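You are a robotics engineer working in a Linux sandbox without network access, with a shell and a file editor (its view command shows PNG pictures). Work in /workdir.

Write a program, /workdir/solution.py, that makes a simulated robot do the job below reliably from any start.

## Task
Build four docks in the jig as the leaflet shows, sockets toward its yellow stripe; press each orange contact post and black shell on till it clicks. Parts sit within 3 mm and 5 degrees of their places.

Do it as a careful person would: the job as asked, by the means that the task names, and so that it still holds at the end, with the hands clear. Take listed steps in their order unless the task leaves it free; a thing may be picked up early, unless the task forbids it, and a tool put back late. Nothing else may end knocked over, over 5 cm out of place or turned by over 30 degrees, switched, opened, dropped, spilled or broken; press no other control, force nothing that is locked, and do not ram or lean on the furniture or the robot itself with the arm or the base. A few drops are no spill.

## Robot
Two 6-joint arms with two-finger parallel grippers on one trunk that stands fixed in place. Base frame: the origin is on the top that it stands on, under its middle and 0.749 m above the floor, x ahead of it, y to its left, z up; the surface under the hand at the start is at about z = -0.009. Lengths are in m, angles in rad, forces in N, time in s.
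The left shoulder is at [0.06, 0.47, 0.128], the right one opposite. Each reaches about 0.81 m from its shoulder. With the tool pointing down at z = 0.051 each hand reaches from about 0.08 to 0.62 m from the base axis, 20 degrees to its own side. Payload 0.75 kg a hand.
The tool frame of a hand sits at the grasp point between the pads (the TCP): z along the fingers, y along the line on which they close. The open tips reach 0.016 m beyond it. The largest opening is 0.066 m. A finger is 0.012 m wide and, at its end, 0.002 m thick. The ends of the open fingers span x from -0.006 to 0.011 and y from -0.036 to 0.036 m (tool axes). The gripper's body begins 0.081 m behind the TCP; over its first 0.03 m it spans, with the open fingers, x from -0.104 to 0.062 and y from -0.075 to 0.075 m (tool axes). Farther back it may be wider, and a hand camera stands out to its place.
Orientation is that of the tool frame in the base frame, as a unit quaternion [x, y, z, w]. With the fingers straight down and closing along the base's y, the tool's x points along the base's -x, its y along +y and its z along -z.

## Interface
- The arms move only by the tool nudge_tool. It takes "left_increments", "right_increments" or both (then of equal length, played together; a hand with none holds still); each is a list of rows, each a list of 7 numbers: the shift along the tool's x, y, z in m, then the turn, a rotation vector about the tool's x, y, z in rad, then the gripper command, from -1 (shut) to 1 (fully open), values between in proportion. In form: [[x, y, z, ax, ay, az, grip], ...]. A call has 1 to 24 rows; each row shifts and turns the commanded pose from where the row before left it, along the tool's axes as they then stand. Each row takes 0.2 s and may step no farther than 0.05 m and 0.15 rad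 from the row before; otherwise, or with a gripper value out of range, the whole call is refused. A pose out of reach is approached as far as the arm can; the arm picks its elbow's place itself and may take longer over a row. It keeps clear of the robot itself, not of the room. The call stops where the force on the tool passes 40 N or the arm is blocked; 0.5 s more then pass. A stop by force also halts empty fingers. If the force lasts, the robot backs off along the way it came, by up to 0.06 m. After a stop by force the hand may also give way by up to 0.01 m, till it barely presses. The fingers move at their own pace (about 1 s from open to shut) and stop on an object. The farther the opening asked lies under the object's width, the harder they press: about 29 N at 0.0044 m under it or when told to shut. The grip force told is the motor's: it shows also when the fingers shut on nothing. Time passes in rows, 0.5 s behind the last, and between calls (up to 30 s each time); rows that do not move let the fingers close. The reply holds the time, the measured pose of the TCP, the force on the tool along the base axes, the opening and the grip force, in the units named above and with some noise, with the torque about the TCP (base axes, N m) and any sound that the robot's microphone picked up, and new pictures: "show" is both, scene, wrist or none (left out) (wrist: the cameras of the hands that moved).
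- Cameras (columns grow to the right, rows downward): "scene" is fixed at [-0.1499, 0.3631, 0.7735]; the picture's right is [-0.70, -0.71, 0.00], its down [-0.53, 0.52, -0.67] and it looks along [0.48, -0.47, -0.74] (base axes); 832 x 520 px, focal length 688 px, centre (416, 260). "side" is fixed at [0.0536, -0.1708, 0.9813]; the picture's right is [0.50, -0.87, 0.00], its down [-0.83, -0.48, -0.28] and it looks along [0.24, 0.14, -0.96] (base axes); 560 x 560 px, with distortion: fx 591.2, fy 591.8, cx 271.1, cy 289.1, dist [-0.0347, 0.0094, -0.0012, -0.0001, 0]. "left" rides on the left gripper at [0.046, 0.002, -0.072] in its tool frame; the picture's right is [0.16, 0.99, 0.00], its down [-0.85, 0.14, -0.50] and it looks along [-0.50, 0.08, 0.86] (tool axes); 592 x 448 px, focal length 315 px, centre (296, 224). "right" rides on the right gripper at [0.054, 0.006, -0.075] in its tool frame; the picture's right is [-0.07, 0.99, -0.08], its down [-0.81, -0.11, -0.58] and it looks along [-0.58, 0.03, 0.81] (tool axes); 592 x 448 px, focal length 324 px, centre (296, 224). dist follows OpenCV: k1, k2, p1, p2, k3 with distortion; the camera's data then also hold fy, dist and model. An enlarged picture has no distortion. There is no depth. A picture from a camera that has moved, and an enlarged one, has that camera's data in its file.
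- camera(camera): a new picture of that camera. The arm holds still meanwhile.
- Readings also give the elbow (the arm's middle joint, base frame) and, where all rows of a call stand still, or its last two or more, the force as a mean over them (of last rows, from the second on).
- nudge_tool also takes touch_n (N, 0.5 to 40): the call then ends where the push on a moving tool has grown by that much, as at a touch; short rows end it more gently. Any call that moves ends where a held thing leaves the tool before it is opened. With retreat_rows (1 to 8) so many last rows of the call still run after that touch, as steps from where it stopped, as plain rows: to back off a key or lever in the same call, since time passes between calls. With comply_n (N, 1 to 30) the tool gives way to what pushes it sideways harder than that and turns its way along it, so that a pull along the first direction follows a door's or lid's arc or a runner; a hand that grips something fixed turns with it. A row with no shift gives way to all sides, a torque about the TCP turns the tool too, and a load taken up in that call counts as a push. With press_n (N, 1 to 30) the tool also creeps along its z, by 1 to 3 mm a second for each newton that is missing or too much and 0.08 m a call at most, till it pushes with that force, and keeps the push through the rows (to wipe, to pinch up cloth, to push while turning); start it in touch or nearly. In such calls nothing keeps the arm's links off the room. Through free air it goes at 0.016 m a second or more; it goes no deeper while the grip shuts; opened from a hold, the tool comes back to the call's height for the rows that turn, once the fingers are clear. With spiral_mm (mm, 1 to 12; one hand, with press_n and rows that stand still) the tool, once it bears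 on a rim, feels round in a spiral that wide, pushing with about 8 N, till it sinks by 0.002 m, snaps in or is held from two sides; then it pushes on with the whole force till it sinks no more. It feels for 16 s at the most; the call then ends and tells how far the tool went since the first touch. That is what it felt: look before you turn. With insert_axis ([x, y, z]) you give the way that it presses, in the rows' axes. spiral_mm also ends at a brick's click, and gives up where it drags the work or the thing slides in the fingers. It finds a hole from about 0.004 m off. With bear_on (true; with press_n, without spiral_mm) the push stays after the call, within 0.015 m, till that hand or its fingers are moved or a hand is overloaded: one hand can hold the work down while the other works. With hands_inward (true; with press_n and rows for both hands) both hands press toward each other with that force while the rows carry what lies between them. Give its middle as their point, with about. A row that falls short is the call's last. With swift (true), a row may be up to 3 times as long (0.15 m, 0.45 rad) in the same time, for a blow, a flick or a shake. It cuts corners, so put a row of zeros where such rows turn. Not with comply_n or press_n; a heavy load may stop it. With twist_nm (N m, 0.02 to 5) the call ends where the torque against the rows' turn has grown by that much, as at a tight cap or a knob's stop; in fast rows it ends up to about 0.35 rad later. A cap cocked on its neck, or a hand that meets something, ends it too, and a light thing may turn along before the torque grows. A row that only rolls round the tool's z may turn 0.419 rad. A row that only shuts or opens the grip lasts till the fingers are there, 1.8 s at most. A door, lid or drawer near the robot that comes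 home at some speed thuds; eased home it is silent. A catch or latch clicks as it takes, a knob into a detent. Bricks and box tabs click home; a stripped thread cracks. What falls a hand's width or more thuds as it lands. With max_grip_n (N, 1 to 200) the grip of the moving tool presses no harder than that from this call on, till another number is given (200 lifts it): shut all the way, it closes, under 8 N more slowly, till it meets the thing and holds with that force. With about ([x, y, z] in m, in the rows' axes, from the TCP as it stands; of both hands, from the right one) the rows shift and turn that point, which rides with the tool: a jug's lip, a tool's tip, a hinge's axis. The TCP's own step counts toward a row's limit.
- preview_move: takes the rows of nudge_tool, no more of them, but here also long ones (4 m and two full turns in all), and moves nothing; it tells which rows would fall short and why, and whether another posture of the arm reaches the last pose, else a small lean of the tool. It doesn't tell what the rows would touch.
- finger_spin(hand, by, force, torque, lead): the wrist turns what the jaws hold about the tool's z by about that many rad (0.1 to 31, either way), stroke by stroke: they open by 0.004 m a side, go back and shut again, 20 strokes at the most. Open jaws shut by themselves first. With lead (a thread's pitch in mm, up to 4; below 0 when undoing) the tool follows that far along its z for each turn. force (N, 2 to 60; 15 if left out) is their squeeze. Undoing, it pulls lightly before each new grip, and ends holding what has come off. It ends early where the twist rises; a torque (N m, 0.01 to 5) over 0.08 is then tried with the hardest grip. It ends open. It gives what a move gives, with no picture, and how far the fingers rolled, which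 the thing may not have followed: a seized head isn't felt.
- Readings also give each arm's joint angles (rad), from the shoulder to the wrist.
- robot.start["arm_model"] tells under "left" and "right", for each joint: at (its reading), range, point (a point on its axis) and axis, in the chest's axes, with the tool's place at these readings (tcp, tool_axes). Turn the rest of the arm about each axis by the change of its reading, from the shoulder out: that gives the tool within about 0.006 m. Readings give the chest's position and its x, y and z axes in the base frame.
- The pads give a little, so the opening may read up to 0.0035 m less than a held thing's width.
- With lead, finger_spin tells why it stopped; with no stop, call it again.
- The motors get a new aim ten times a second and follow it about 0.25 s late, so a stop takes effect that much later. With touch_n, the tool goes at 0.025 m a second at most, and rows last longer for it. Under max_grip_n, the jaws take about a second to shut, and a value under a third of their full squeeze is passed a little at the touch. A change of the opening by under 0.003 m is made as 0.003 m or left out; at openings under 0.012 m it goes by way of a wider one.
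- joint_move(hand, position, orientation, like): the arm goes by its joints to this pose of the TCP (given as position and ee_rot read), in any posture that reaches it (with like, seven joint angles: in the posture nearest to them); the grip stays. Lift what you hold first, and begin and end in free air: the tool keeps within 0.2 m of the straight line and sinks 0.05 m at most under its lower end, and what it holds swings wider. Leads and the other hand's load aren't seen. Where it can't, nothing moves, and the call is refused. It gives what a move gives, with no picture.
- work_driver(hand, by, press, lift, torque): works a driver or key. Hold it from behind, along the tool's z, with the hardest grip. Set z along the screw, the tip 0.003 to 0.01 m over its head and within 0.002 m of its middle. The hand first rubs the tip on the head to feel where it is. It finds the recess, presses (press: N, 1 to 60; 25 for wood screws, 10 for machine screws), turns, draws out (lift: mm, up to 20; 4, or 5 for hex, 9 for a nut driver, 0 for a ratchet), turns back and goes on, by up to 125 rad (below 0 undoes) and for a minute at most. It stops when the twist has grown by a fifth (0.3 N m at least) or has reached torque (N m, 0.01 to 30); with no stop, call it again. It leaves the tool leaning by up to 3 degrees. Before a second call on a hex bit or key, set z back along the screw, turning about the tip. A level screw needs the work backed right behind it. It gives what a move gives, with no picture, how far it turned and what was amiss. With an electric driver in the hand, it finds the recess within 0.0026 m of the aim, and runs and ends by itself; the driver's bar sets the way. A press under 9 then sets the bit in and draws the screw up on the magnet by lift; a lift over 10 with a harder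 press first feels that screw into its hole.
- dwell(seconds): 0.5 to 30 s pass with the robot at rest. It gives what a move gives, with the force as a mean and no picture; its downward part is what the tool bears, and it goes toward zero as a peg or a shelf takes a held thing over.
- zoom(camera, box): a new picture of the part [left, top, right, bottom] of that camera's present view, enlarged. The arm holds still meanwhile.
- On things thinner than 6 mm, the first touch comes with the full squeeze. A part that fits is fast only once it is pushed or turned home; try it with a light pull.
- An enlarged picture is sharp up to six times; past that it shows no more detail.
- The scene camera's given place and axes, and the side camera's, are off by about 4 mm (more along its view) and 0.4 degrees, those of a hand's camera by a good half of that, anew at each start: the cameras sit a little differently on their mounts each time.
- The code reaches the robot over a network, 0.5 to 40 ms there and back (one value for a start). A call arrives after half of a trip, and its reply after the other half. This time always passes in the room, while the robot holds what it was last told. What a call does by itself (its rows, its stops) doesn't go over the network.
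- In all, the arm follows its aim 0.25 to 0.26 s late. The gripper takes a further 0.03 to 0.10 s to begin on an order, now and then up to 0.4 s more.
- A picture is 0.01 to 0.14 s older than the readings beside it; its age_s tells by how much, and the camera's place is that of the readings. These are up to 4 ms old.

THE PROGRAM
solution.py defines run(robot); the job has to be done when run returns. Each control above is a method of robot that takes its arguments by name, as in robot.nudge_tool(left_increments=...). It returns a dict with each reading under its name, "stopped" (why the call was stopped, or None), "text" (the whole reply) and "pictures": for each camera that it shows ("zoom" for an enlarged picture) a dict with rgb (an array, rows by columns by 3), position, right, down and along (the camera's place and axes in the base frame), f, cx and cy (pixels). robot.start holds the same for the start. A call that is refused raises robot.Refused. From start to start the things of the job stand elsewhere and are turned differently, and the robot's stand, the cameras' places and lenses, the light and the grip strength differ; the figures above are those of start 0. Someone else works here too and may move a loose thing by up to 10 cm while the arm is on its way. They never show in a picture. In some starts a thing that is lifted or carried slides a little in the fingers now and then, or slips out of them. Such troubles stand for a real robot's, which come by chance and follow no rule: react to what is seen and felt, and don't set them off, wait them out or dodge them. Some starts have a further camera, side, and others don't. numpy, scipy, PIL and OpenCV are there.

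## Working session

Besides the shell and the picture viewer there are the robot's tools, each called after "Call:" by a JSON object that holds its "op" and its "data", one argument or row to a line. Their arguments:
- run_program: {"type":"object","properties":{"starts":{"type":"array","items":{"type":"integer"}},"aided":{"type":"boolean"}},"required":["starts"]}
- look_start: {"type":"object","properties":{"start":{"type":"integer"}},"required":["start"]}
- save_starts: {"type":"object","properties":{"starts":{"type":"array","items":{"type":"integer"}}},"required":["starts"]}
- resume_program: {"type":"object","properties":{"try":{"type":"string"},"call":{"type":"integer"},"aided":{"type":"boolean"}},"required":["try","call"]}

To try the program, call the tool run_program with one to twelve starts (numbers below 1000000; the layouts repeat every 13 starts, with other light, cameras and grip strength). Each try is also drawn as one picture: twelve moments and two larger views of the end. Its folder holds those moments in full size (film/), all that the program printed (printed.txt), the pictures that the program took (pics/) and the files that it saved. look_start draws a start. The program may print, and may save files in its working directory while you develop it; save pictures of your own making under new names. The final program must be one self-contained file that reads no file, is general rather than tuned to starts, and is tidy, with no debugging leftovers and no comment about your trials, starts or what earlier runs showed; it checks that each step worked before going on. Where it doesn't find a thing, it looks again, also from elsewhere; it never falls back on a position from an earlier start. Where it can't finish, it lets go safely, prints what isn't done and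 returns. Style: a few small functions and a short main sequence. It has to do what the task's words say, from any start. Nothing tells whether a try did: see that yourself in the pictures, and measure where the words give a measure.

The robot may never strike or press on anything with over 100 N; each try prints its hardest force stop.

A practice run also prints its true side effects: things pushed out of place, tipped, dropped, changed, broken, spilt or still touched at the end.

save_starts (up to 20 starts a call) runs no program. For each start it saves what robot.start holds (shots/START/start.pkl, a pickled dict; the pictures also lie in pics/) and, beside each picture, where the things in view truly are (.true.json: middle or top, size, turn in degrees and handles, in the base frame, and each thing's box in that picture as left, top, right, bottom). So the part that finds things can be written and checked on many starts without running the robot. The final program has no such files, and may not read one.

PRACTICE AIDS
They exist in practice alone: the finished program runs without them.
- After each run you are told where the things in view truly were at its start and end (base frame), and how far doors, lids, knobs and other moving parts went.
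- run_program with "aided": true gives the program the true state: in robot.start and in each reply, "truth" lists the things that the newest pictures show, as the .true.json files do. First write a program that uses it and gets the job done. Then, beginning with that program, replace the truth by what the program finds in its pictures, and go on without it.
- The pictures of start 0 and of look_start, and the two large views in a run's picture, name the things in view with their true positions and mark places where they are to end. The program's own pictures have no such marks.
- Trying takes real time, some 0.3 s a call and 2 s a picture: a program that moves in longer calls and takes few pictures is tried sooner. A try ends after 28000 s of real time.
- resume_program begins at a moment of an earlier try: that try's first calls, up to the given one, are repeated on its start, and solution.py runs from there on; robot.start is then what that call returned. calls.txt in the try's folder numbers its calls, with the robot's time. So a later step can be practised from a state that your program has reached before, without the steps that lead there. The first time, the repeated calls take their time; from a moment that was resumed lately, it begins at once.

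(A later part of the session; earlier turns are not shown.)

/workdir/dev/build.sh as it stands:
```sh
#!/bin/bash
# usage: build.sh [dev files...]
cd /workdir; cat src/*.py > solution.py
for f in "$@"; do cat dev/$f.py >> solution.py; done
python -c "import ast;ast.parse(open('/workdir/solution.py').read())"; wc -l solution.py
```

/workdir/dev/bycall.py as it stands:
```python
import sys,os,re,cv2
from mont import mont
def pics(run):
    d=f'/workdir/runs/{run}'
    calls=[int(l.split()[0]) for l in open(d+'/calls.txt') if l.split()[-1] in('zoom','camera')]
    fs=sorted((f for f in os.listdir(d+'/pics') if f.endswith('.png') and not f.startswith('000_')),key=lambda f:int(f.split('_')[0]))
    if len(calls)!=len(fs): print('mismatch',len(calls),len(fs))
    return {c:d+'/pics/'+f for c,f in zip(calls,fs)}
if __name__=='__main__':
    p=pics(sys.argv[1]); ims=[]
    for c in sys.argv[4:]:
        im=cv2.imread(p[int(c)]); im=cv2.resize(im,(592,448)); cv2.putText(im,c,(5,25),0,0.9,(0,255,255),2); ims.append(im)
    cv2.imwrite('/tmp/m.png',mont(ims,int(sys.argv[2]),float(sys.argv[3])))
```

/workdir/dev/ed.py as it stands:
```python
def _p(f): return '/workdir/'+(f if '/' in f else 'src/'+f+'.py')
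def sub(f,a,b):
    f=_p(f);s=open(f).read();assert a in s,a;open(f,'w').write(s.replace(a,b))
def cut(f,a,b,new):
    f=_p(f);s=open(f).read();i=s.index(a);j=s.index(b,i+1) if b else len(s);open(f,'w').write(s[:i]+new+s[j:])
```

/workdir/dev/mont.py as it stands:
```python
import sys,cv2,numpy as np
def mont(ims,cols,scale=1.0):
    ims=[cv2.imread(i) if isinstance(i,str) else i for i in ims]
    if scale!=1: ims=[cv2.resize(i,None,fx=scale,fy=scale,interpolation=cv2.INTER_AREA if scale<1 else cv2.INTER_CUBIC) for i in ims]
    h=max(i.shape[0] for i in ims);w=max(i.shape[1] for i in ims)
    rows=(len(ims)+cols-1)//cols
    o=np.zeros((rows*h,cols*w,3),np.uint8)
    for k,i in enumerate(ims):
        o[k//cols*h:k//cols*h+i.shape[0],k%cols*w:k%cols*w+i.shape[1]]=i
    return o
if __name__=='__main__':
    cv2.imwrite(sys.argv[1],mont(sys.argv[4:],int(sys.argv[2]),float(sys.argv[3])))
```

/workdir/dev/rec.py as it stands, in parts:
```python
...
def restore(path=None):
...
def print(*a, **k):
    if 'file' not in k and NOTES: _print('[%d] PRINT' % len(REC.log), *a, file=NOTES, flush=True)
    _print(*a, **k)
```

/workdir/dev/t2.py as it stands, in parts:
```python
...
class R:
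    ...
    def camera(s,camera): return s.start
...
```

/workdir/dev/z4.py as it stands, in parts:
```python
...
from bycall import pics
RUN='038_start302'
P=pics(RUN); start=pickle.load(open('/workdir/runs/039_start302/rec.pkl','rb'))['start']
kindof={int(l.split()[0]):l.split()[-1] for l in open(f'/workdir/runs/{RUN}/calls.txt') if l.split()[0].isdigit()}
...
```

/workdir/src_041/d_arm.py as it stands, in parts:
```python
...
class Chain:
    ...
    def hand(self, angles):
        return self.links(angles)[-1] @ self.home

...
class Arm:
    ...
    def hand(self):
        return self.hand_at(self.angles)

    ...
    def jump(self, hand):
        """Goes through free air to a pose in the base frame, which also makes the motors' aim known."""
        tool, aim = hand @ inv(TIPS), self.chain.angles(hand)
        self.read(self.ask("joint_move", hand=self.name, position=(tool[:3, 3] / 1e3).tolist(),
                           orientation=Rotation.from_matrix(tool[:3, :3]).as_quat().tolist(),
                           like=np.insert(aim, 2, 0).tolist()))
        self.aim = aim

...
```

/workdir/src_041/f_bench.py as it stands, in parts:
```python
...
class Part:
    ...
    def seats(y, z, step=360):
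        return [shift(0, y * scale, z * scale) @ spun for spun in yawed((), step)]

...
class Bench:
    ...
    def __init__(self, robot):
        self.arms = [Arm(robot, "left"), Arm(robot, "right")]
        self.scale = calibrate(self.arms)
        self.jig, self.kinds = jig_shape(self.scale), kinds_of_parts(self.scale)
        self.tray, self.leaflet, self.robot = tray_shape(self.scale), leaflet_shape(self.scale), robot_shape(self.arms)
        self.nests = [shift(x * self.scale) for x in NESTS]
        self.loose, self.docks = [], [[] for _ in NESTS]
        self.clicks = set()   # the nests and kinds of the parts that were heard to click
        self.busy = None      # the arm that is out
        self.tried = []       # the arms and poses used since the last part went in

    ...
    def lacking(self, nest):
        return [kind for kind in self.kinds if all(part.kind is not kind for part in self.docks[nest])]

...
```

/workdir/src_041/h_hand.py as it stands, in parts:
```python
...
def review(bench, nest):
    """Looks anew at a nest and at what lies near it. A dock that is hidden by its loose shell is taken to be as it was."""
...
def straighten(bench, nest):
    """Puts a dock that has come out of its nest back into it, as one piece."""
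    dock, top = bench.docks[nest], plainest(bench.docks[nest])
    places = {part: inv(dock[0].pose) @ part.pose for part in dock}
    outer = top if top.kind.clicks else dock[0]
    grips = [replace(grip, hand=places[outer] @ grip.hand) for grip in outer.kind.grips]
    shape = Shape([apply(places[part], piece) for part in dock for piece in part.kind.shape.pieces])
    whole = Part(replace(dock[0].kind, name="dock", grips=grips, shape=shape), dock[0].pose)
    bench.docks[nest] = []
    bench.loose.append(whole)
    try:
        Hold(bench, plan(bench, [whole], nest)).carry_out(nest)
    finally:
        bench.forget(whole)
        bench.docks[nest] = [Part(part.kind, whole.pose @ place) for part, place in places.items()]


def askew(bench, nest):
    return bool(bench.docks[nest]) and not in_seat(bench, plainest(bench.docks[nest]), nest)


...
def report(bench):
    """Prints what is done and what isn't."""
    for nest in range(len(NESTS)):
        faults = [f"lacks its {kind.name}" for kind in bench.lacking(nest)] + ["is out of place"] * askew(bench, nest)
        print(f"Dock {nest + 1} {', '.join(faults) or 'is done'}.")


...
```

View /tmp/m.png

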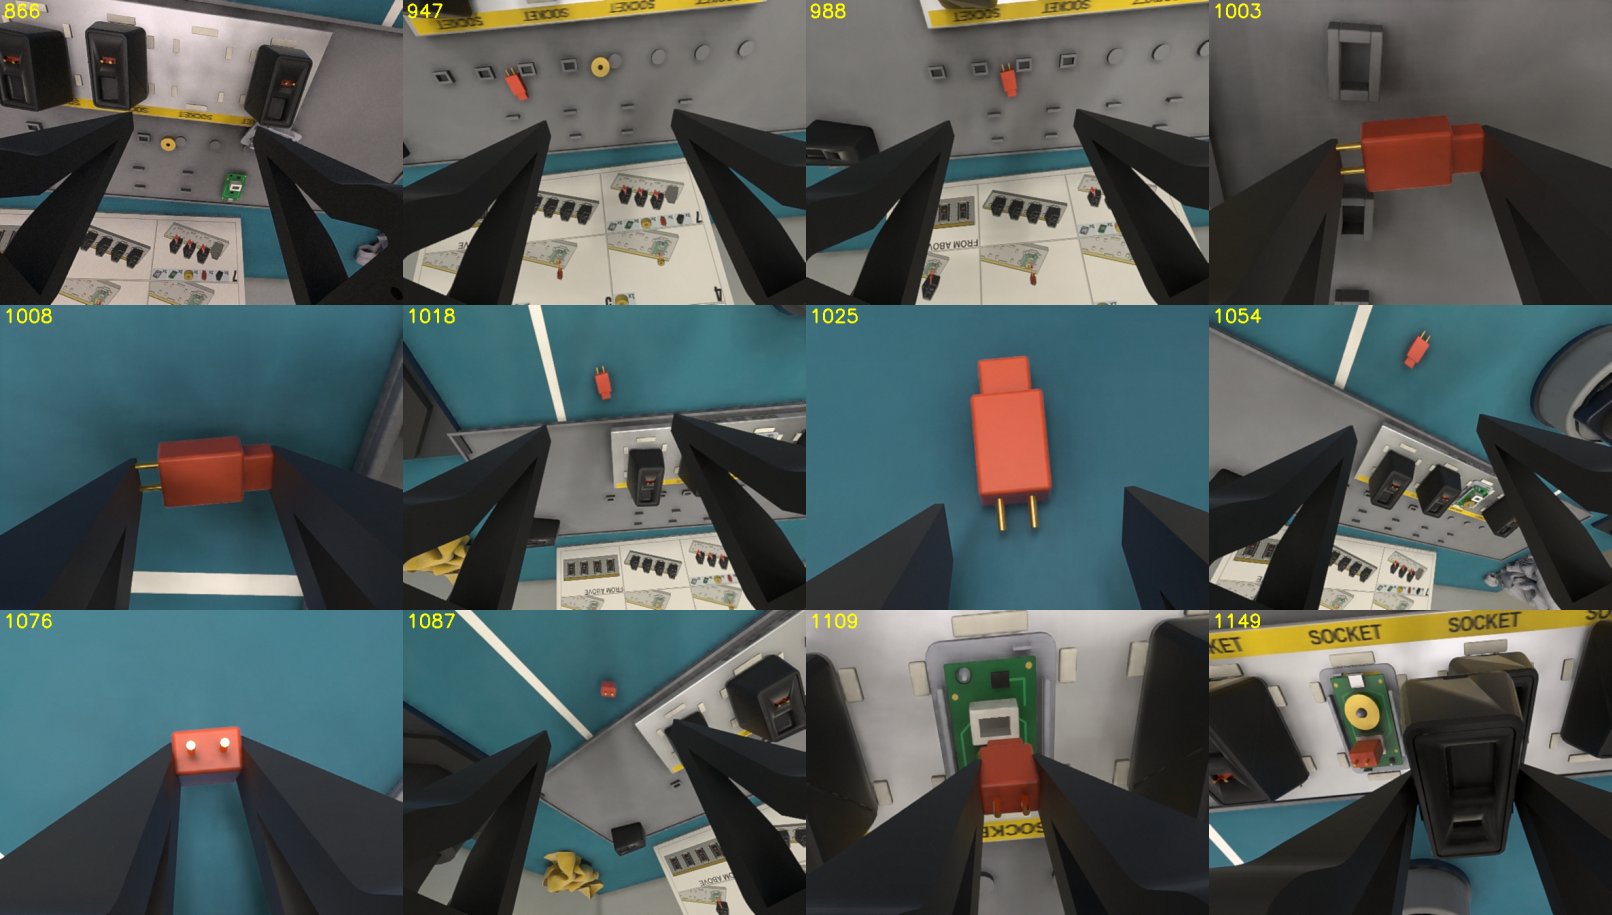

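```bash
cd /workdir/dev; python - <<'EOF'
import cv2,numpy as np
from bycall import pics
from mont import mont
P=pics('042_start412');ims=[]
for c,(x,y) in ((747,(0,0)),(866,(0,0)),(947,(0,0)),(988,(160,0)),(1018,(270,160)),(1054,(200,160))):
    im=cv2.imread(P[c]);im=(255*(im/255.)**.6).astype('uint8')
    im=cv2.resize(im[y:y+150,x:x+200] if c not in(747,866) else im[:225,:300],(532,400),interpolation=cv2.INTER_CUBIC);cv2.putText(im,str(c),(5,390),0,.9,(0,0,255),2);ims.append(im)
cv2.imwrite('/tmp/m.png',mont(ims,3,1))
EOF
awk '$1>=984 && $1<=1020' ../runs/042_start412/calls.txt | tr -s ' ' | tr '\n' ';'; ls ../runs/042_start412/film
```

```text
984 2165.7 s zoom;985 2178.6 s nudge_tool;986 2183.9 s nudge_tool;987 2184.8 s nudge_tool;988 2184.8 s camera;989 2184.9 s zoom;990 2200.8 s nudge_tool;991 2202.7 s nudge_tool;992 2204.9 s nudge_tool;993 2206.4 s nudge_tool;994 2206.4 s zoom;995 2209.4 s nudge_tool;996 2210.3 s nudge_tool;997 2210.3 s zoom;998 2212.9 s nudge_tool;999 2214.2 s nudge_tool;1000 2216.4 s nudge_tool;1001 2217.7 s nudge_tool;1002 2219.8 s nudge_tool;1003 2219.9 s zoom;1004 2222.3 s nudge_tool;1005 2227.7 s nudge_tool;1006 2233.0 s nudge_tool;1007 2235.4 s nudge_tool;1008 2235.4 s zoom;1009 2236.9 s nudge_tool;1010 2237.8 s nudge_tool;1011 2241.1 s nudge_tool;1012 2242.5 s nudge_tool;1013 2244.0 s nudge_tool;1014 2247.1 s nudge_tool;1015 2251.7 s nudge_tool;1016 2257.1 s nudge_tool;1017 2260.2 s nudge_tool;1018 2260.2 s camera;1019 2260.3 s zoom;1020 2268.8 s nudge_tool;00_0s.png
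01_59s.png
02_118s.png
03_265s.png
04_409s.png
05_635s.png
06_878s.png
07_1092s.png
08_1355s.png
09_1864s.png
10_2294s.png
11_2714s.png
```

View /tmp/m.png

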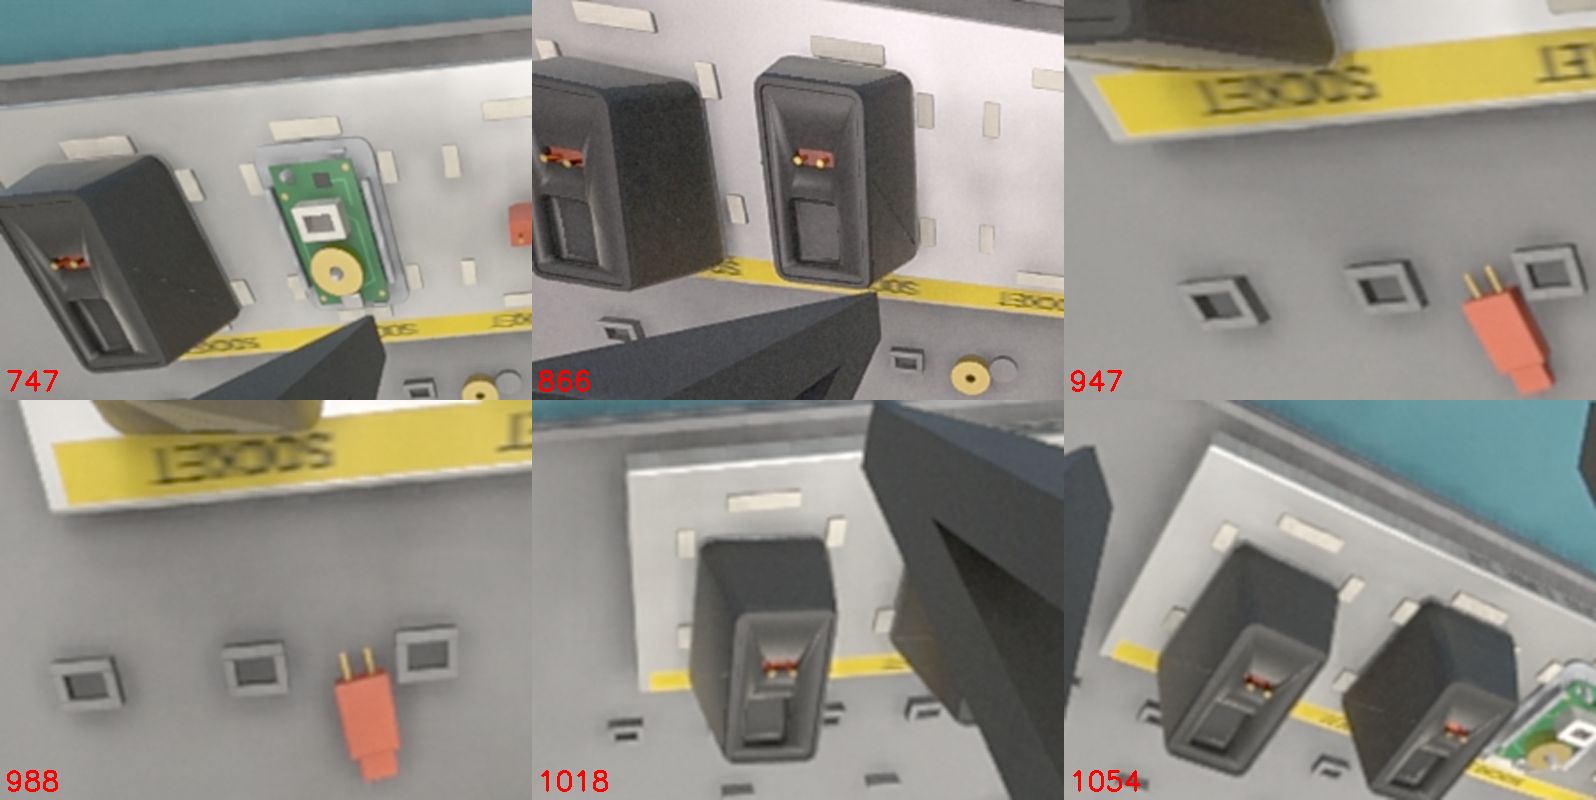

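```bash
cd /workdir; awk '$1>=836 && $1<=867' runs/042_start412/calls.txt | tr -s ' ' | tr '\n' ';'; cat > solution.py <<'EOF'
def run(robot):
    for t in robot.camera(camera="right")["truth"]:
        if abs(t["centre"][1] + 0.14) < 0.02 and t["centre"][0] < 0.24:
            print(t["name"], t["centre"], t["yaw"], t["tilt"])
    print(robot.start["text"][:900])
EOF
```

```text
836 1863.7 s nudge_tool;837 1865.4 s nudge_tool;838 1866.2 s joint_move;839 1871.6 s nudge_tool;840 1874.7 s nudge_tool;841 1874.7 s camera;842 1874.8 s zoom;843 1880.8 s nudge_tool;844 1882.3 s nudge_tool;845 1882.3 s zoom;846 1885.2 s nudge_tool;847 1885.2 s zoom;848 1888.1 s nudge_tool;849 1889.4 s nudge_tool;850 1891.0 s nudge_tool;851 1892.9 s nudge_tool;852 1894.2 s nudge_tool;853 1895.8 s nudge_tool;854 1897.1 s nudge_tool;855 1899.2 s nudge_tool;856 1899.3 s zoom;857 1901.0 s nudge_tool;858 1906.4 s nudge_tool;859 1911.6 s nudge_tool;860 1913.0 s nudge_tool;861 1915.1 s nudge_tool;862 1915.9 s joint_move;863 1921.2 s nudge_tool;864 1926.6 s nudge_tool;865 1928.3 s nudge_tool;866 1928.3 s camera;867 1932.4 s nudge_tool;
```

Call:
{"op": "resume_program", "data": {
  "try": "042_start412",
  "call": 856,
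  "aided": true
}}

```text
start 412: the program ran to its end; ended at 1899 s after 1 calls; force stops 0; side effects: new base is still touched; picture: runs/045_start412/film.png
truly, at the start (base frame, m): base plate middle [0.219, 0.169, 0.007], turned 31.0 degrees; circuit board middle [0.351, 0.068, 0.009], turned -90.0 degrees; ring weight middle [0.294, 0.103, 0.001], turned 60.0 degrees; base plate middle [0.22, 0.258, 0.007], turned -97.0 degrees; circuit board middle [0.344, 0.004, 0.009], turned -56.0 degrees; ring weight middle [0.283, 0.074, 0.005], turned -90.0 degrees; base plate middle [0.311, 0.161, 0.007], turned 119.0 degrees; circuit board middle [0.35, -0.069, 0.009], turned -90.0 degrees; ring weight middle [0.283, 0.031, 0.005], turned -90.0 degrees; base plate middle [0.319, 0.265, 0.007], turned -83.0 degrees; circuit board middle [0.362, -0.142, 0.009], turned 59.0 degrees; ring weight middle [0.286, -0.028, 0.001], turned 46.0 degrees; contact post middle [0.295, -0.117, 0.002], turned -82.0 degrees; dock shell middle [0.214, -0.247, 0.018], turned 86.0 degrees; contact post middle [0.298, -0.091, 0.002], turned 158.0 degrees; dock shell middle [0.212, -0.324, 0.018], turned -8.0 degrees
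truly, at the end (base frame, m): base plate middle [0.226, 0.261, 0.021], turned 46.0 degrees; circuit board middle [0.351, 0.068, 0.009], turned -90.0 degrees; base plate middle [0.197, 0.072, 0.02], turned -90.0 degrees; base plate middle [0.196, -0.069, 0.02], turned -90.0 degrees; base plate middle [0.205, -0.141, 0.022], turned -94.0 degrees; ring weight middle [0.286, -0.028, 0.001], turned 46.0 degrees; contact post middle [0.296, -0.117, 0.002], turned -82.0 degrees; dock shell middle [0.197, 0.072, 0.034], turned -90.0 degrees; dock shell middle [0.204, -0.141, 0.036], turned -94.0 degrees; dock shell middle [0.196, -0.069, 0.034], turned -90.0 degrees; dock shell middle [0.347, -0.322, 0.018], turned 164.0 degrees; grey t-shirt middle [0.402, 0.452, 0.035], its own corners (two of the hem, then the upper outer ends) [[0.409, 0.359, -0.006], [0.384, 0.462, -0.007], [0.526, 0.371, 0.004], [0.342, 0.384, -0.007]], the middle of its top edge [0.434, 0.561, -0.004], 12% lying open; polishing cloth middle [0.412, -0.543, 0.014], its own corners [[0.411, -0.519, -0.006], [0.316, -0.55, -0.008], [0.434, -0.51, 0.042], [0.527, -0.556, -0.008]], 19% lying open; dock jig middle [0.198, -0.034, 0.005], turned -90.0 degrees; kitting tray middle [0.266, -0.034, -0.002], turned -90.0 degrees; assembly leaflet middle [0.536, -0.106, 0.124], turned -87.0 degrees
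base plate [0.205, -0.141, 0.022] -94.0 3
dock shell [0.204, -0.141, 0.036] -94.0 3
1.48 times; it has an f, cx and cy of its own
```

```bash
cd /workdir; cp solution.py dev/stub.py; cp solution_041.py solution.py
```

```text
(no output)
```

```bash
cd /workdir; cat > solution.py <<'EOF'
def run(robot):
    for k in range(9):
        r = robot.camera(camera="scene")
        print(r["time"], [(t["name"][-5:], t["centre"], t["yaw"], t["tilt"]) for t in r["truth"] if abs(t["centre"][1] + 0.14) < 0.02 and t["centre"][0] < 0.24])
        robot.dwell(seconds=5)
EOF
```

```text
(no output)
```

Call:
{"op": "resume_program", "data": {
  "try": "042_start412",
  "call": 838,
  "aided": true
}}

```text
start 412: the program crashed; ended at 1866 s after 1 calls; force stops 0; side effects: none; picture: runs/046_start412/film.png
truly, at the start (base frame, m): base plate middle [0.219, 0.169, 0.007], turned 31.0 degrees; circuit board middle [0.351, 0.068, 0.009], turned -90.0 degrees; ring weight middle [0.294, 0.103, 0.001], turned 60.0 degrees; base plate middle [0.22, 0.258, 0.007], turned -97.0 degrees; circuit board middle [0.344, 0.004, 0.009], turned -56.0 degrees; ring weight middle [0.283, 0.074, 0.005], turned -90.0 degrees; base plate middle [0.311, 0.161, 0.007], turned 119.0 degrees; circuit board middle [0.35, -0.069, 0.009], turned -90.0 degrees; ring weight middle [0.283, 0.031, 0.005], turned -90.0 degrees; base plate middle [0.319, 0.265, 0.007], turned -83.0 degrees; circuit board middle [0.362, -0.142, 0.009], turned 59.0 degrees; ring weight middle [0.286, -0.028, 0.001], turned 46.0 degrees; contact post middle [0.295, -0.117, 0.002], turned -82.0 degrees; dock shell middle [0.214, -0.247, 0.018], turned 86.0 degrees; contact post middle [0.298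, -0.091, 0.002], turned 158.0 degrees; dock shell middle [0.212, -0.324, 0.018], turned -8.0 degrees
truly, at the end (base frame, m): base plate middle [0.229, 0.263, 0.007], turned 46.0 degrees; circuit board middle [0.351, 0.068, 0.009], turned -90.0 degrees; base plate middle [0.197, 0.072, 0.02], turned -90.0 degrees; base plate middle [0.196, -0.069, 0.02], turned -90.0 degrees; base plate middle [0.195, -0.14, 0.02], turned -90.0 degrees; ring weight middle [0.286, -0.028, 0.001], turned 46.0 degrees; contact post middle [0.296, -0.117, 0.002], turned -82.0 degrees; dock shell middle [0.197, 0.072, 0.034], turned -90.0 degrees; dock shell middle [0.195, -0.14, 0.034], turned -90.0 degrees; dock shell middle [0.196, -0.069, 0.034], turned -90.0 degrees; dock shell middle [0.347, -0.322, 0.018], turned 164.0 degrees; grey t-shirt middle [0.402, 0.452, 0.035], its own corners (two of the hem, then the upper outer ends) [[0.409, 0.359, -0.006], [0.384, 0.462, -0.007], [0.526, 0.371, 0.004], [0.342, 0.384, -0.007]], the middle of its top edge [0.434, 0.561, -0.004], 12% lying open; polishing cloth middle [0.412, -0.543, 0.014], its own corners [[0.411, -0.519, -0.006], [0.316, -0.55, -0.008], [0.434, -0.51, 0.042], [0.527, -0.556, -0.008]], 19% lying open; assembly leaflet middle [0.536, -0.106, 0.124], turned -87.0 degrees
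Traceback (most recent call last):
  File "solution.py", line 4, in run
    print(r["time"], [(t["name"][-5:], t["centre"], t["yaw"], t["tilt"]) for t in r["truth"] if abs(t["centre"][1] + 0.14) < 0.02 and t["centre"][0] < 0.24])
          ~^^^^^^^^
KeyError: 'time'
```

```bash
cd /workdir; cp solution.py dev/stub.py; cp solution_041.py solution.py
```

```text
(no output)
```

```bash
cd /workdir; sed -i 's/print(r\["time"\], /print(5 * k, /' dev/stub.py; cp dev/stub.py solution.py; cat solution.py
```

```text
def run(robot):
    for k in range(9):
        r = robot.camera(camera="scene")
        print(5 * k, [(t["name"][-5:], t["centre"], t["yaw"], t["tilt"]) for t in r["truth"] if abs(t["centre"][1] + 0.14) < 0.02 and t["centre"][0] < 0.24])
        robot.dwell(seconds=5)
```

Call:
{"op": "resume_program", "data": {
  "try": "042_start412",
  "call": 838,
  "aided": true
}}

```text
start 412: the program ran to its end; ended at 1916 s after 18 calls; force stops 0; side effects: none; picture: runs/047_start412/film.png
truly, at the start (base frame, m): base plate middle [0.219, 0.169, 0.007], turned 31.0 degrees; circuit board middle [0.351, 0.068, 0.009], turned -90.0 degrees; ring weight middle [0.294, 0.103, 0.001], turned 60.0 degrees; base plate middle [0.22, 0.258, 0.007], turned -97.0 degrees; circuit board middle [0.344, 0.004, 0.009], turned -56.0 degrees; ring weight middle [0.283, 0.074, 0.005], turned -90.0 degrees; base plate middle [0.311, 0.161, 0.007], turned 119.0 degrees; circuit board middle [0.35, -0.069, 0.009], turned -90.0 degrees; ring weight middle [0.283, 0.031, 0.005], turned -90.0 degrees; base plate middle [0.319, 0.265, 0.007], turned -83.0 degrees; circuit board middle [0.362, -0.142, 0.009], turned 59.0 degrees; ring weight middle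 [0.286, -0.028, 0.001], turned 46.0 degrees; contact post middle [0.295, -0.117, 0.002], turned -82.0 degrees; dock shell middle [0.214, -0.247, 0.018], turned 86.0 degrees; contact post middle [0.298, -0.091, 0.002], turned 158.0 degrees; dock shell middle [0.212, -0.324, 0.018], turned -8.0 degrees
truly, at the end (base frame, m): base plate middle [0.229, 0.263, 0.007], turned 46.0 degrees; circuit board middle [0.351, 0.068, 0.009], turned -90.0 degrees; base plate middle [0.197, 0.072, 0.02], turned -90.0 degrees; base plate middle [0.196, -0.069, 0.02], turned -90.0 degrees; base plate middle [0.195, -0.14, 0.02], turned -90.0 degrees; ring weight middle [0.286, -0.028, 0.001], turned 46.0 degrees; contact post middle [0.296, -0.117, 0.002], turned -82.0 degrees; dock shell middle [0.197, 0.072, 0.034], turned -90.0 degrees; dock shell middle [0.195, -0.14, 0.034], turned -90.0 degrees; dock shell middle [0.196, -0.069, 0.034], turned -90.0 degrees; dock shell middle [0.347, -0.322, 0.018], turned 164.0 degrees; grey t-shirt middle [0.402, 0.452, 0.035], its own corners (two of the hem, then the upper outer ends) [[0.409, 0.359, -0.006], [0.384, 0.462, -0.007], [0.526, 0.371, 0.004], [0.342, 0.384, -0.007]], the middle of its top edge [0.434, 0.561, -0.004], 12% lying open; polishing cloth middle [0.412, -0.543, 0.014], its own corners [[0.411, -0.519, -0.006], [0.316, -0.55, -0.008], [0.434, -0.51, 0.042], [0.527, -0.556, -0.008]], 19% lying open; assembly leaflet middle [0.536, -0.106, 0.124], turned -87.0 degrees
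0 [('plate', [0.195, -0.14, 0.02], -90.0, 0), ('shell', [0.195, -0.14, 0.034], -90.0, 0)]
5 [('plate', [0.195, -0.14, 0.02], -90.0, 0), ('shell', [0.195, -0.14, 0.034], -90.0, 0)]
10 [('plate', [0.195, -0.14, 0.02], -90.0, 0), ('shell', [0.195, -0.14, 0.034], -90.0, 0)]
15 [('plate', [0.195, -0.14, 0.02], -90.0, 0), ('shell', [0.195, -0.14, 0.034], -90.0, 0)]
20 [('plate', [0.195, -0.14, 0.02], -90.0, 0), ('shell', [0.195, -0.14, 0.034], -90.0, 0)]
25 [('plate', [0.195, -0.14, 0.02], -90.0, 0), ('shell', [0.195, -0.14, 0.034], -90.0, 0)]
30 [('plate', [0.195, -0.14, 0.02], -90.0, 0), ('shell', [0.195, -0.14, 0.034], -90.0, 0)]
35 [('plate', [0.195, -0.14, 0.02], -90.0, 0), ('shell', [0.195, -0.14, 0.034], -90.0, 0)]
40 [('plate', [0.195, -0.14, 0.02], -90.0, 0), ('shell', [0.195, -0.14, 0.034], -90.0, 0)]
```

```bash
cd /workdir; cp solution_041.py solution.py; md5sum solution.py
```

```text
da64343c0b3d7f8b793b38c1a2c270be  solution.py
```

```bash
cd /workdir; grep -l "has moved" runs/*/printed.txt | tr '\n' ' '; echo; grep -n "PLAN dock" runs/*/notes.txt | cut -c1-170; grep -n "has moved" runs/*/notes.txt | cut -c1-150; cd dev; python - <<'EOF'
import glob,os
from bycall import pics
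for d in sorted(glob.glob('/workdir/runs/03[08]_*')+glob.glob('/workdir/runs/04[12]_*')):
    r=os.path.basename(d);P=pics(r);S=sorted(P);cams=[c for c in S if 'zoom' not in P[c]]
    n=len([l for l in open(d+'/calls.txt')]);print(r[-3:],n-cams[-8],end=' | ')
EOF
ls /workdir/pics /workdir/dev | tr '\n' ' ' | cut -c1-1500
```

```text
runs/024_start9/printed.txt 
runs/024_start9/notes.txt:45:[143] PLAN dock 1 4.84 left (-30.4 3.9 0.8 | 2.5 -0.9 -14.2) grip (0.0 -0.0 4.0 | 0.0 0.0 90.0) to (-35.2 0.0 0.0 | 0.0 0.0 0.0) spare 9 cpu 
runs/024_start9/notes.txt:16:[32] PRINT Setback: the board in nest 2 has moved.
200 22 | 201 23 | 202 22 | 203 22 | 204 22 | 205 22 | 206 22 | 207 22 | 208 23 | 209 160 | 300 22 | 301 22 | 302 26 | 303 22 | 304 22 | 305 22 | 306 23 | 307 23 | 308 22 | 309 22 | 400 22 | 401 22 | 402 22 | 403 22 | 404 22 | 405 23 | 406 23 | 407 23 | 408 22 | 409 22 | 410 22 | 411 23 | 412 48 | /workdir/dev: b5.py build.sh bycall.py ck.sh crop.py e.py ed.py g10.py g2.py g3.py g4.py g5.py g6.py g7.py g8.py g9.py g_plate.py ids.py j1.py j2.py j3.py j4.py j5.py j6.py j7.py j8.py j9.py k1.py k2.py k3.py k4.py k5.py kin.py kindata.pkl lay.py lg.py m1.py m2.py m3.py m4.py m5.py m6.py m7.py mont.py mr.py mr2.py mr3.py mr4.py mr5.py n.sh nest.txt o1.py o2.py off.py pl.py plot.py probe_head.py q.py q2.py q3.py q4.py q5.py q6.py q7.py q8.py q9.py qj.py rec.py resume.txt s1.py s2.py s3.py s4.py s5.py s6.py see.py sl.py st.py stub.py syn.py t1.py t2.py t3.py vis0.py w1.py w2.py w3.py w4.py w5.py w6.py x1.py x2.py x3.py x4.py x5.py x6.py x7.py x8.py y1.py y10.py y2.py y3.py y4.py y5.py y6.py y7.py y8.py y9.py z1.py z10.py z2.py z3.py z4.py z5.py z6.py z7.py z8.py z9.py  /workdir/pics: 
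```

```bash
cd /workdir/dev; python - <<'EOF'
import cv2
im=cv2.imread('/workdir/shots/0/pics/000_scene.png');print(None if im is None else im.shape)
cv2.imwrite('/tmp/m.png',cv2.resize(im[0:300,60:420],None,fx=3.4,fy=3.4,interpolation=cv2.INTER_CUBIC))
EOF
```

```text
(520, 832, 3)
```

View /tmp/m.png

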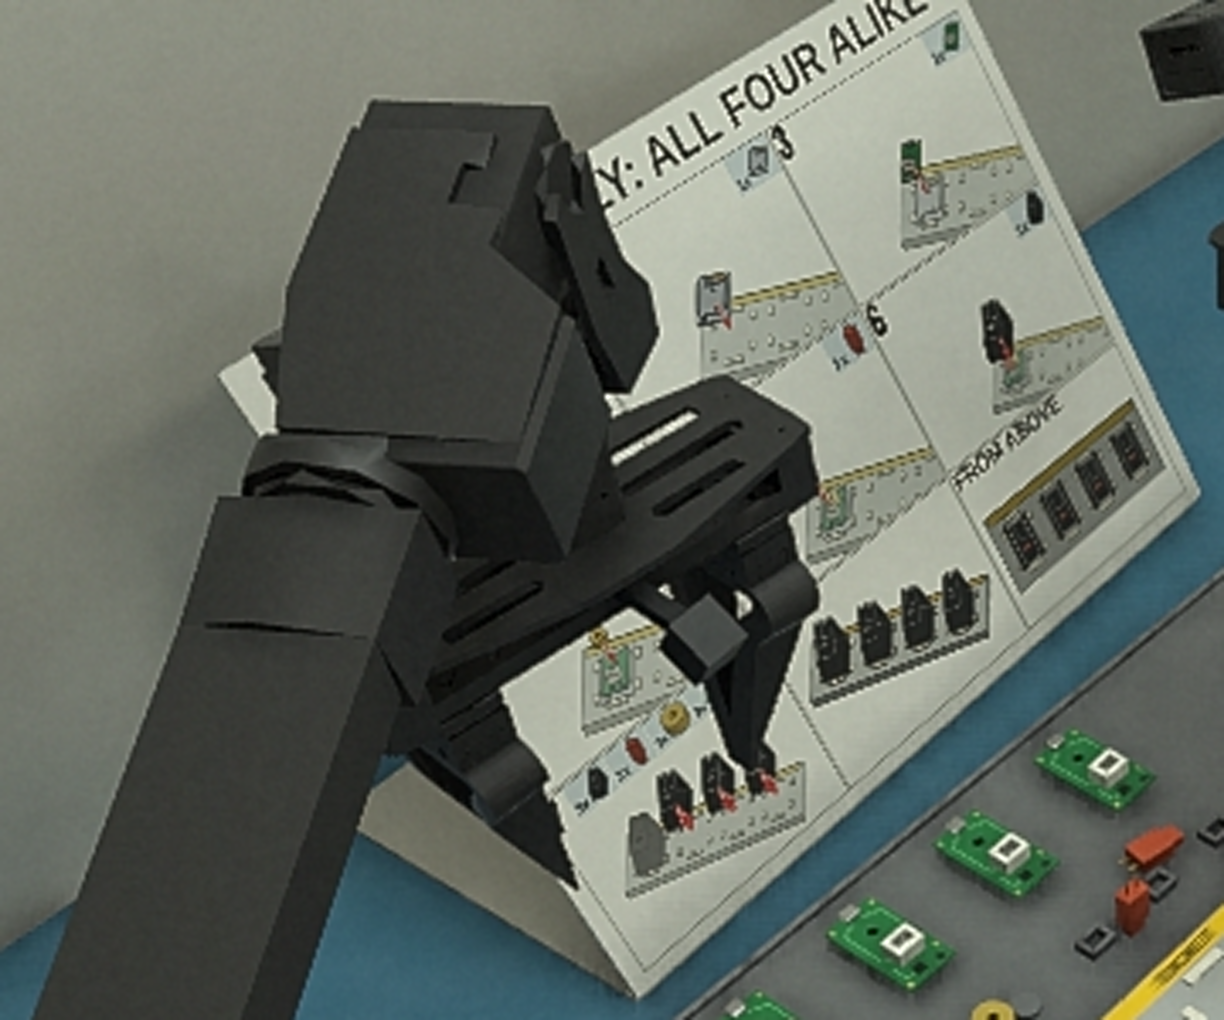

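```bash
cd /workdir/dev; diff -r ../src ../src_041 && echo same; cat > e.py <<'EOF'
from ed import *
sub('f_bench','''        self.busy = None      # the arm that is out
''','''        self.jolted = set()   # the nests whose dock came out of place after it was closed
        self.busy = None      # the arm that is out
''')
sub('h_hand','''    bench.docks[nest] = []
    bench.loose.append(whole)
''','''    if not bench.lacking(nest):
        bench.jolted.add(nest)
    bench.docks[nest] = []
    bench.loose.append(whole)
''')
sub('h_hand','''        bench.docks[nest] = [Part(part.kind, whole.pose @ place) for part, place in places.items()]
''','''        bench.docks[nest] = [Part(part.kind, whole.pose @ place) for part, place in places.items()]
    if not askew(bench, nest):
        review(bench, nest)
''')
sub('h_hand','''        print(f"Dock {nest + 1} {''','''        faults += ["was jolted after it was closed, so its ring may be off its peg"] * (nest in bench.jolted)
        print(f"Dock {nest + 1} {''')
EOF
python e.py; diff -r ../src_041 ../src
```

```text
same
diff -r ../src_041/f_bench.py ../src/f_bench.py
95a96
>         self.jolted = set()   # the nests whose dock came out of place after it was closed
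diff -r ../src_041/h_hand.py ../src/h_hand.py
346a347,348
>     if not bench.lacking(nest):
>         bench.jolted.add(nest)
353a356,357
>     if not askew(bench, nest):
>         review(bench, nest)
397a402
>         faults += ["was jolted after it was closed, so its ring may be off its peg"] * (nest in bench.jolted)
```

Call:
{"op": "save_starts", "data": {
  "starts": [412]
}}

```text
shots/412: start.pkl, pics/000_scene.true.json, pics/000_right.true.json, pics/000_left.true.json, pics/000_side.true.json
```

```bash
cd /workdir/dev; sed -n '1,/^b=Bench/p' z4.py | sed "s/038_start302/042_start412/; s#pickle.load(open('/workdir/runs/039_start302/rec.pkl','rb'))\['start'\]#pickle.load(open('/workdir/shots/412/start.pkl','rb'))#" > z11.py; cat >> z11.py <<'EOF'
class _P(pickle.Pickler):
    def persistent_id(s,o):
        if isinstance(o,FakeRobot): return 'robot'
        if isinstance(o,Kind): return 'kind '+o.name
        if isinstance(o,type) and o.__name__ in('Arm','Chain','Part','Shape','Bench'): return o.__name__
docks=[[Part(k,n@k.seats[0]) for k in b.kinds] for n in b.nests]
with open('/workdir/dev/s412.pkl','wb') as f:
    pickle.dump(b.scale,f);_P(f).dump((dict(arms=b.arms,loose=[],docks=docks,busy=b.arms[1],tried=[],clicks=set()),{}))
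EOF
python z11.py; echo /workdir/dev/s412.pkl > resume.txt; cat > mr6.py <<'EOF'
def set_up(robot):
    b = restore()[0]
    for a in b.arms:
        a.lag[1] = 0.014; a.jump(a.chain.hand(a.angles))
    return b
EOF
./build.sh rec mr6
```

```text
1.0060942630621437 67
1821 solution.py
```

Call:
{"op": "resume_program", "data": {
  "try": "042_start412",
  "call": 1191
}}

```text
start 412: the program ran to its end; ended at 2928 s after 140 calls; force stops 0; side effects: none; picture: runs/049_start412/film.png
truly, at the start (base frame, m): base plate middle [0.219, 0.169, 0.007], turned 31.0 degrees; circuit board middle [0.351, 0.068, 0.009], turned -90.0 degrees; ring weight middle [0.294, 0.103, 0.001], turned 60.0 degrees; base plate middle [0.22, 0.258, 0.007], turned -97.0 degrees; circuit board middle [0.344, 0.004, 0.009], turned -56.0 degrees; ring weight middle [0.283, 0.074, 0.005], turned -90.0 degrees; base plate middle [0.311, 0.161, 0.007], turned 119.0 degrees; circuit board middle [0.35, -0.069, 0.009], turned -90.0 degrees; ring weight middle [0.283, 0.031, 0.005], turned -90.0 degrees; base plate middle [0.319, 0.265, 0.007], turned -83.0 degrees; circuit board middle [0.362, -0.142, 0.009], turned 59.0 degrees; ring weight middle [0.286, -0.028, 0.001], turned 46.0 degrees; contact post middle [0.295, -0.117, 0.002], turned -82.0 degrees; dock shell middle [0.214, -0.247, 0.018], turned 86.0 degrees; contact post middle [0.298, -0.091, 0.002], turned 158.0 degrees; dock shell middle [0.212, -0.324, 0.018], turned -8.0 degrees
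truly, at the end (base frame, m): base plate middle [0.238, 0.19, 0.007], turned 19.0 degrees; circuit board middle [0.198, 0.0, 0.016], turned -91.0 degrees; base plate middle [0.196, 0.072, 0.02], turned -90.0 degrees; base plate middle [0.196, -0.069, 0.02], turned -90.0 degrees; base plate middle [0.196, -0.139, 0.02], turned -90.0 degrees; ring weight middle [0.207, -0.001, 0.016], turned 136.0 degrees; contact post middle [0.078, -0.175, -0.004], turned 97.0 degrees; dock shell middle [0.196, 0.072, 0.034], turned -90.0 degrees; contact post middle [0.188, -0.07, 0.036], turned -90.0 degrees; dock shell middle [0.196, -0.139, 0.034], turned -90.0 degrees; contact post middle [0.188, -0.139, 0.036], turned -92.0 degrees; dock shell middle [0.196, -0.069, 0.034], turned -90.0 degrees; dock shell middle [0.196, 0.001, 0.031], turned -90.0 degrees; grey t-shirt middle [0.402, 0.452, 0.035], its own corners (two of the hem, then the upper outer ends) [[0.409, 0.359, -0.006], [0.384, 0.462, -0.007], [0.526, 0.371, 0.004], [0.342, 0.384, -0.007]], the middle of its top edge [0.434, 0.561, -0.004], 12% lying open; polishing cloth middle [0.412, -0.543, 0.014], its own corners [[0.411, -0.519, -0.006], [0.316, -0.55, -0.008], [0.434, -0.51, 0.042], [0.527, -0.556, -0.008]], 19% lying open; assembly leaflet middle [0.536, -0.106, 0.124], turned -87.0 degrees
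Dock 1 is done.
Dock 2 was jolted after it was closed, so its ring may be off its peg.
Dock 3 is done.
Dock 4 was jolted after it was closed, so its ring may be off its peg.
calls 140 real 310 in robot 261 cpu 50 MB [172, 127]
```

```bash
cd /workdir; tail -32 runs/048_start412/notes.txt | cut -c1-200; dev/build.sh; md5sum solution.py
```

```text
1657 solution.py
5d9cc3c71161a113054121fde7406a70  solution.py
tail: cannot open 'runs/048_start412/notes.txt' for reading: No such file or directory
```

```bash
cd /workdir; md5sum solution.py; ls -d runs/04[5-9]*; grep -v "grip \|push\|identify" runs/049_start412/notes.txt | cut -c1-190; grep "PLAN" runs/049_start412/notes.txt | cut -c1-160
```

```text
5d9cc3c71161a113054121fde7406a70  solution.py
runs/045_start412
runs/046_start412
runs/047_start412
runs/049_start412
[0] restored left [-307.76  -66.14  -28.92    0.42    0.12    0.13]
[0] restored right [   0.37 -141.86 -121.07   -1.03    3.47   -1.79]
[6]   jig (0.2 0.1 -0.2 | 0.4 0.2 0.2) 0.80
[6]   track shell (-105.6 -0.2 2.6 | -0.9 -0.1 -0.2) 0.94 moved [0.09 -0.20 0.10|-0.9 -0.1 -0.2]
[11]   jig (0.4 -0.5 0.2 | 0.4 0.1 -0.0) 0.81
[11]   track shell (-35.0 2.7 0.7 | 1.9 -0.0 -0.7) 0.96 moved [0.25 2.69 -1.84|1.9 -0.0 -0.7]
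[13] CHECKPOINT plate nest 1 [4, 4, 4, 4, 4]
[24]   track dock (-34.6 2.7 -1.5 | 2.1 -0.2 -0.7) 0.97 moved [0.39 0.04 -1.53|2.1 -0.2 -0.0]
[27]   track dock (-34.6 3.0 -1.5 | 2.6 -0.3 -0.8) 0.93 moved [-0.05 0.28 0.01|0.5 -0.1 -0.0]
[35]   held dock (-35.4 3.2 7.4 | 4.4 -0.0 -0.9) 0.84 moved [-0.13 0.79 -2.65|1.9 0.1 -0.2]
[39]   miss [0.48 -0.06 11.96|0.1 0.1 -0.3] sc 0.87 0.71 goal [0.00 0.00 0.00|0.0 0.0 0.0] trim [0.04 -0.50 -0.18|0.0 -0.2 -0.1] slid 0.2 F(0 -2 2)
[41]   miss [-0.53 0.49 4.97|-0.2 0.0 0.3] sc 0.86 0.74 goal [0.00 0.00 0.00|0.0 0.0 0.0] trim [-0.06 -0.43 -0.30|-0.1 -0.1 -0.1] slid 0.1 F(-0 -1 2)
[47]   miss [-0.46 0.31 4.89|-0.1 0.0 0.2] sc 0.87 0.74 goal [0.00 0.00 0.00|0.0 0.0 0.0] trim [-0.15 -0.28 -0.13|-0.1 -0.1 -0.1] slid 0.1 F(0 -2 -0)
[49]   miss [-0.21 -0.46 4.90|-0.2 0.1 0.2] sc 0.86 0.75 goal [0.00 0.00 0.00|0.0 0.0 0.0] trim [-0.18 -0.28 -0.03|-0.1 -0.1 -0.1] slid 0.0 F(1 -2 -1)
[56]   miss [-0.08 0.47 4.87|0.1 -0.0 0.0] sc 0.87 0.74 goal [0.00 0.00 0.00|0.0 0.0 0.0] trim [-0.20 -0.03 -0.13|-0.1 -0.2 -0.1] slid 0.1 F(-0 -0 -1)
[61]   miss [0.23 -0.51 4.88|-0.2 -0.0 0.2] sc 0.87 0.74 goal [0.00 0.00 0.00|0.0 0.0 0.0] trim [-0.01 -0.23 -0.04|-0.1 -0.2 -0.0] slid 0.1 F(-1 3 -2)
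[76]   miss [-0.60 1.81 4.74|0.7 0.3 0.2] sc 0.88 0.74 goal [0.00 0.00 0.00|0.0 0.0 0.0] trim [-0.11 -0.35 -0.10|-0.2 -0.1 -0.1] slid 0.0 F(1 -3 -1)
[80]   miss [0.01 0.34 -2.62|-0.2 0.2 -0.1] sc 0.85 0.75 goal [0.00 0.00 0.00|0.0 0.0 0.0] trim [-0.17 -0.15 -0.40|-0.2 -0.1 -0.0] slid 0.1 F(1 -0 2)
[86]   jig (0.4 -0.4 0.3 | 0.5 -0.3 -0.1) 0.86
[86]   track shell (-35.2 0.2 -0.9 | -0.5 0.3 0.1) 0.95 moved [0.03 0.16 -3.39|-0.5 0.3 0.1]
[92]   jig (-0.1 -0.6 -0.0 | 0.4 -0.1 -0.1) 0.83
[92]   track shell (35.7 0.2 2.3 | -0.5 0.3 0.0) 0.97 moved [0.46 0.18 -0.24|-0.5 0.3 0.0]
[97]   jig (0.2 -0.2 -1.2 | 0.4 0.0 -0.1) 0.78
[97]   track shell (106.9 9.4 4.9 | 2.3 0.0 -3.7) 0.94 moved [1.29 9.38 2.38|2.3 -0.0 -3.7]
[99] CHECKPOINT plate nest 3 [4, 4, 4, 4, 4]
[109]   track dock (107.1 10.1 1.5 | 2.8 0.1 -3.8) 0.92 moved [0.16 0.57 -0.91|0.5 0.1 -0.1]
[111]   track dock (107.2 10.0 1.5 | 2.8 0.1 -3.8) 0.90 moved [0.07 -0.03 0.03|-0.0 -0.0 0.0]
[117]   held dock (107.3 9.1 15.6 | 2.6 0.4 -3.8) 0.92 moved [0.08 -0.04 0.61|0.0 0.1 0.1]
[121]   miss [-1.24 -0.54 11.78|-0.3 -0.0 0.1] sc 0.91 0.74 goal [0.00 0.00 0.00|0.0 0.0 0.0] trim [-0.08 -0.36 -0.05|-0.2 0.0 -0.1] slid 0.0 F(1 1 4)
[123]   miss [0.67 0.16 3.04|0.1 -0.2 0.0] sc 0.91 0.75 goal [0.00 0.00 0.00|0.0 0.0 0.0] trim [-0.41 -0.21 -0.10|-0.0 0.1 -0.1] slid 0.0 F(0 -0 0)
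[126]   miss [0.37 0.07 3.60|-0.1 0.0 0.1] sc 0.88 0.75 goal [0.00 0.00 0.00|0.0 0.0 0.0] trim [-0.07 -0.21 -0.06|-0.1 0.0 -0.0] slid 0.0 F(-1 -3 -0)
[128]   miss [-0.45 0.24 -0.12|0.0 0.4 0.1] sc 0.89 0.76 goal [0.00 0.00 0.00|0.0 0.0 0.0] trim [-0.15 -0.26 0.02|-0.0 0.0 -0.1] slid 0.0 F(1 -0 10)
[134]   jig (0.2 0.3 -0.8 | 0.3 -0.1 -0.1) 0.79
[134]   track shell (105.3 0.1 2.8 | -0.7 0.2 0.2) 0.97 moved [-0.31 0.07 0.32|-0.7 0.2 0.2]
[140] PRINT Dock 1 is done.
[140] PRINT Dock 2 was jolted after it was closed, so its ring may be off its peg.
[140] PRINT Dock 3 is done.
[140] PRINT Dock 4 was jolted after it was closed, so its ring may be off its peg.
[140] PRINT calls 140 real 310 in robot 261 cpu 50 MB [172, 127]
[13] PLAN dock 1 1.68 left (-35.0 2.7 0.0 | 0.0 0.0 -0.7) grip (-0.0 0.0 17.6 | 0.0 0.0 90.0) to (-35.2 0.0 0.0 | 0.0 0.0 0.0) spare 14 cpu 0.4 lag [ 0. 14.  0.
[99] PLAN dock 3 0.68 right (106.9 9.5 2.4 | 2.3 0.0 -3.7) grip (0.0 0.0 17.6 | 0.0 0.0 90.0) to (105.6 0.0 0.0 | 0.0 0.0 0.0) spare 14 cpu 0.3 lag [-0. 11. -3.
```

```bash
cd /workdir; dev/build.sh; md5sum solution.py; cp solution.py solution_050.py; [ -d src_050 ] || cp -r src src_050; grep -n "open(\|pickle\|DEV\|truth" solution.py
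```

```text
1657 solution.py
5d9cc3c71161a113054121fde7406a70  solution.py
```

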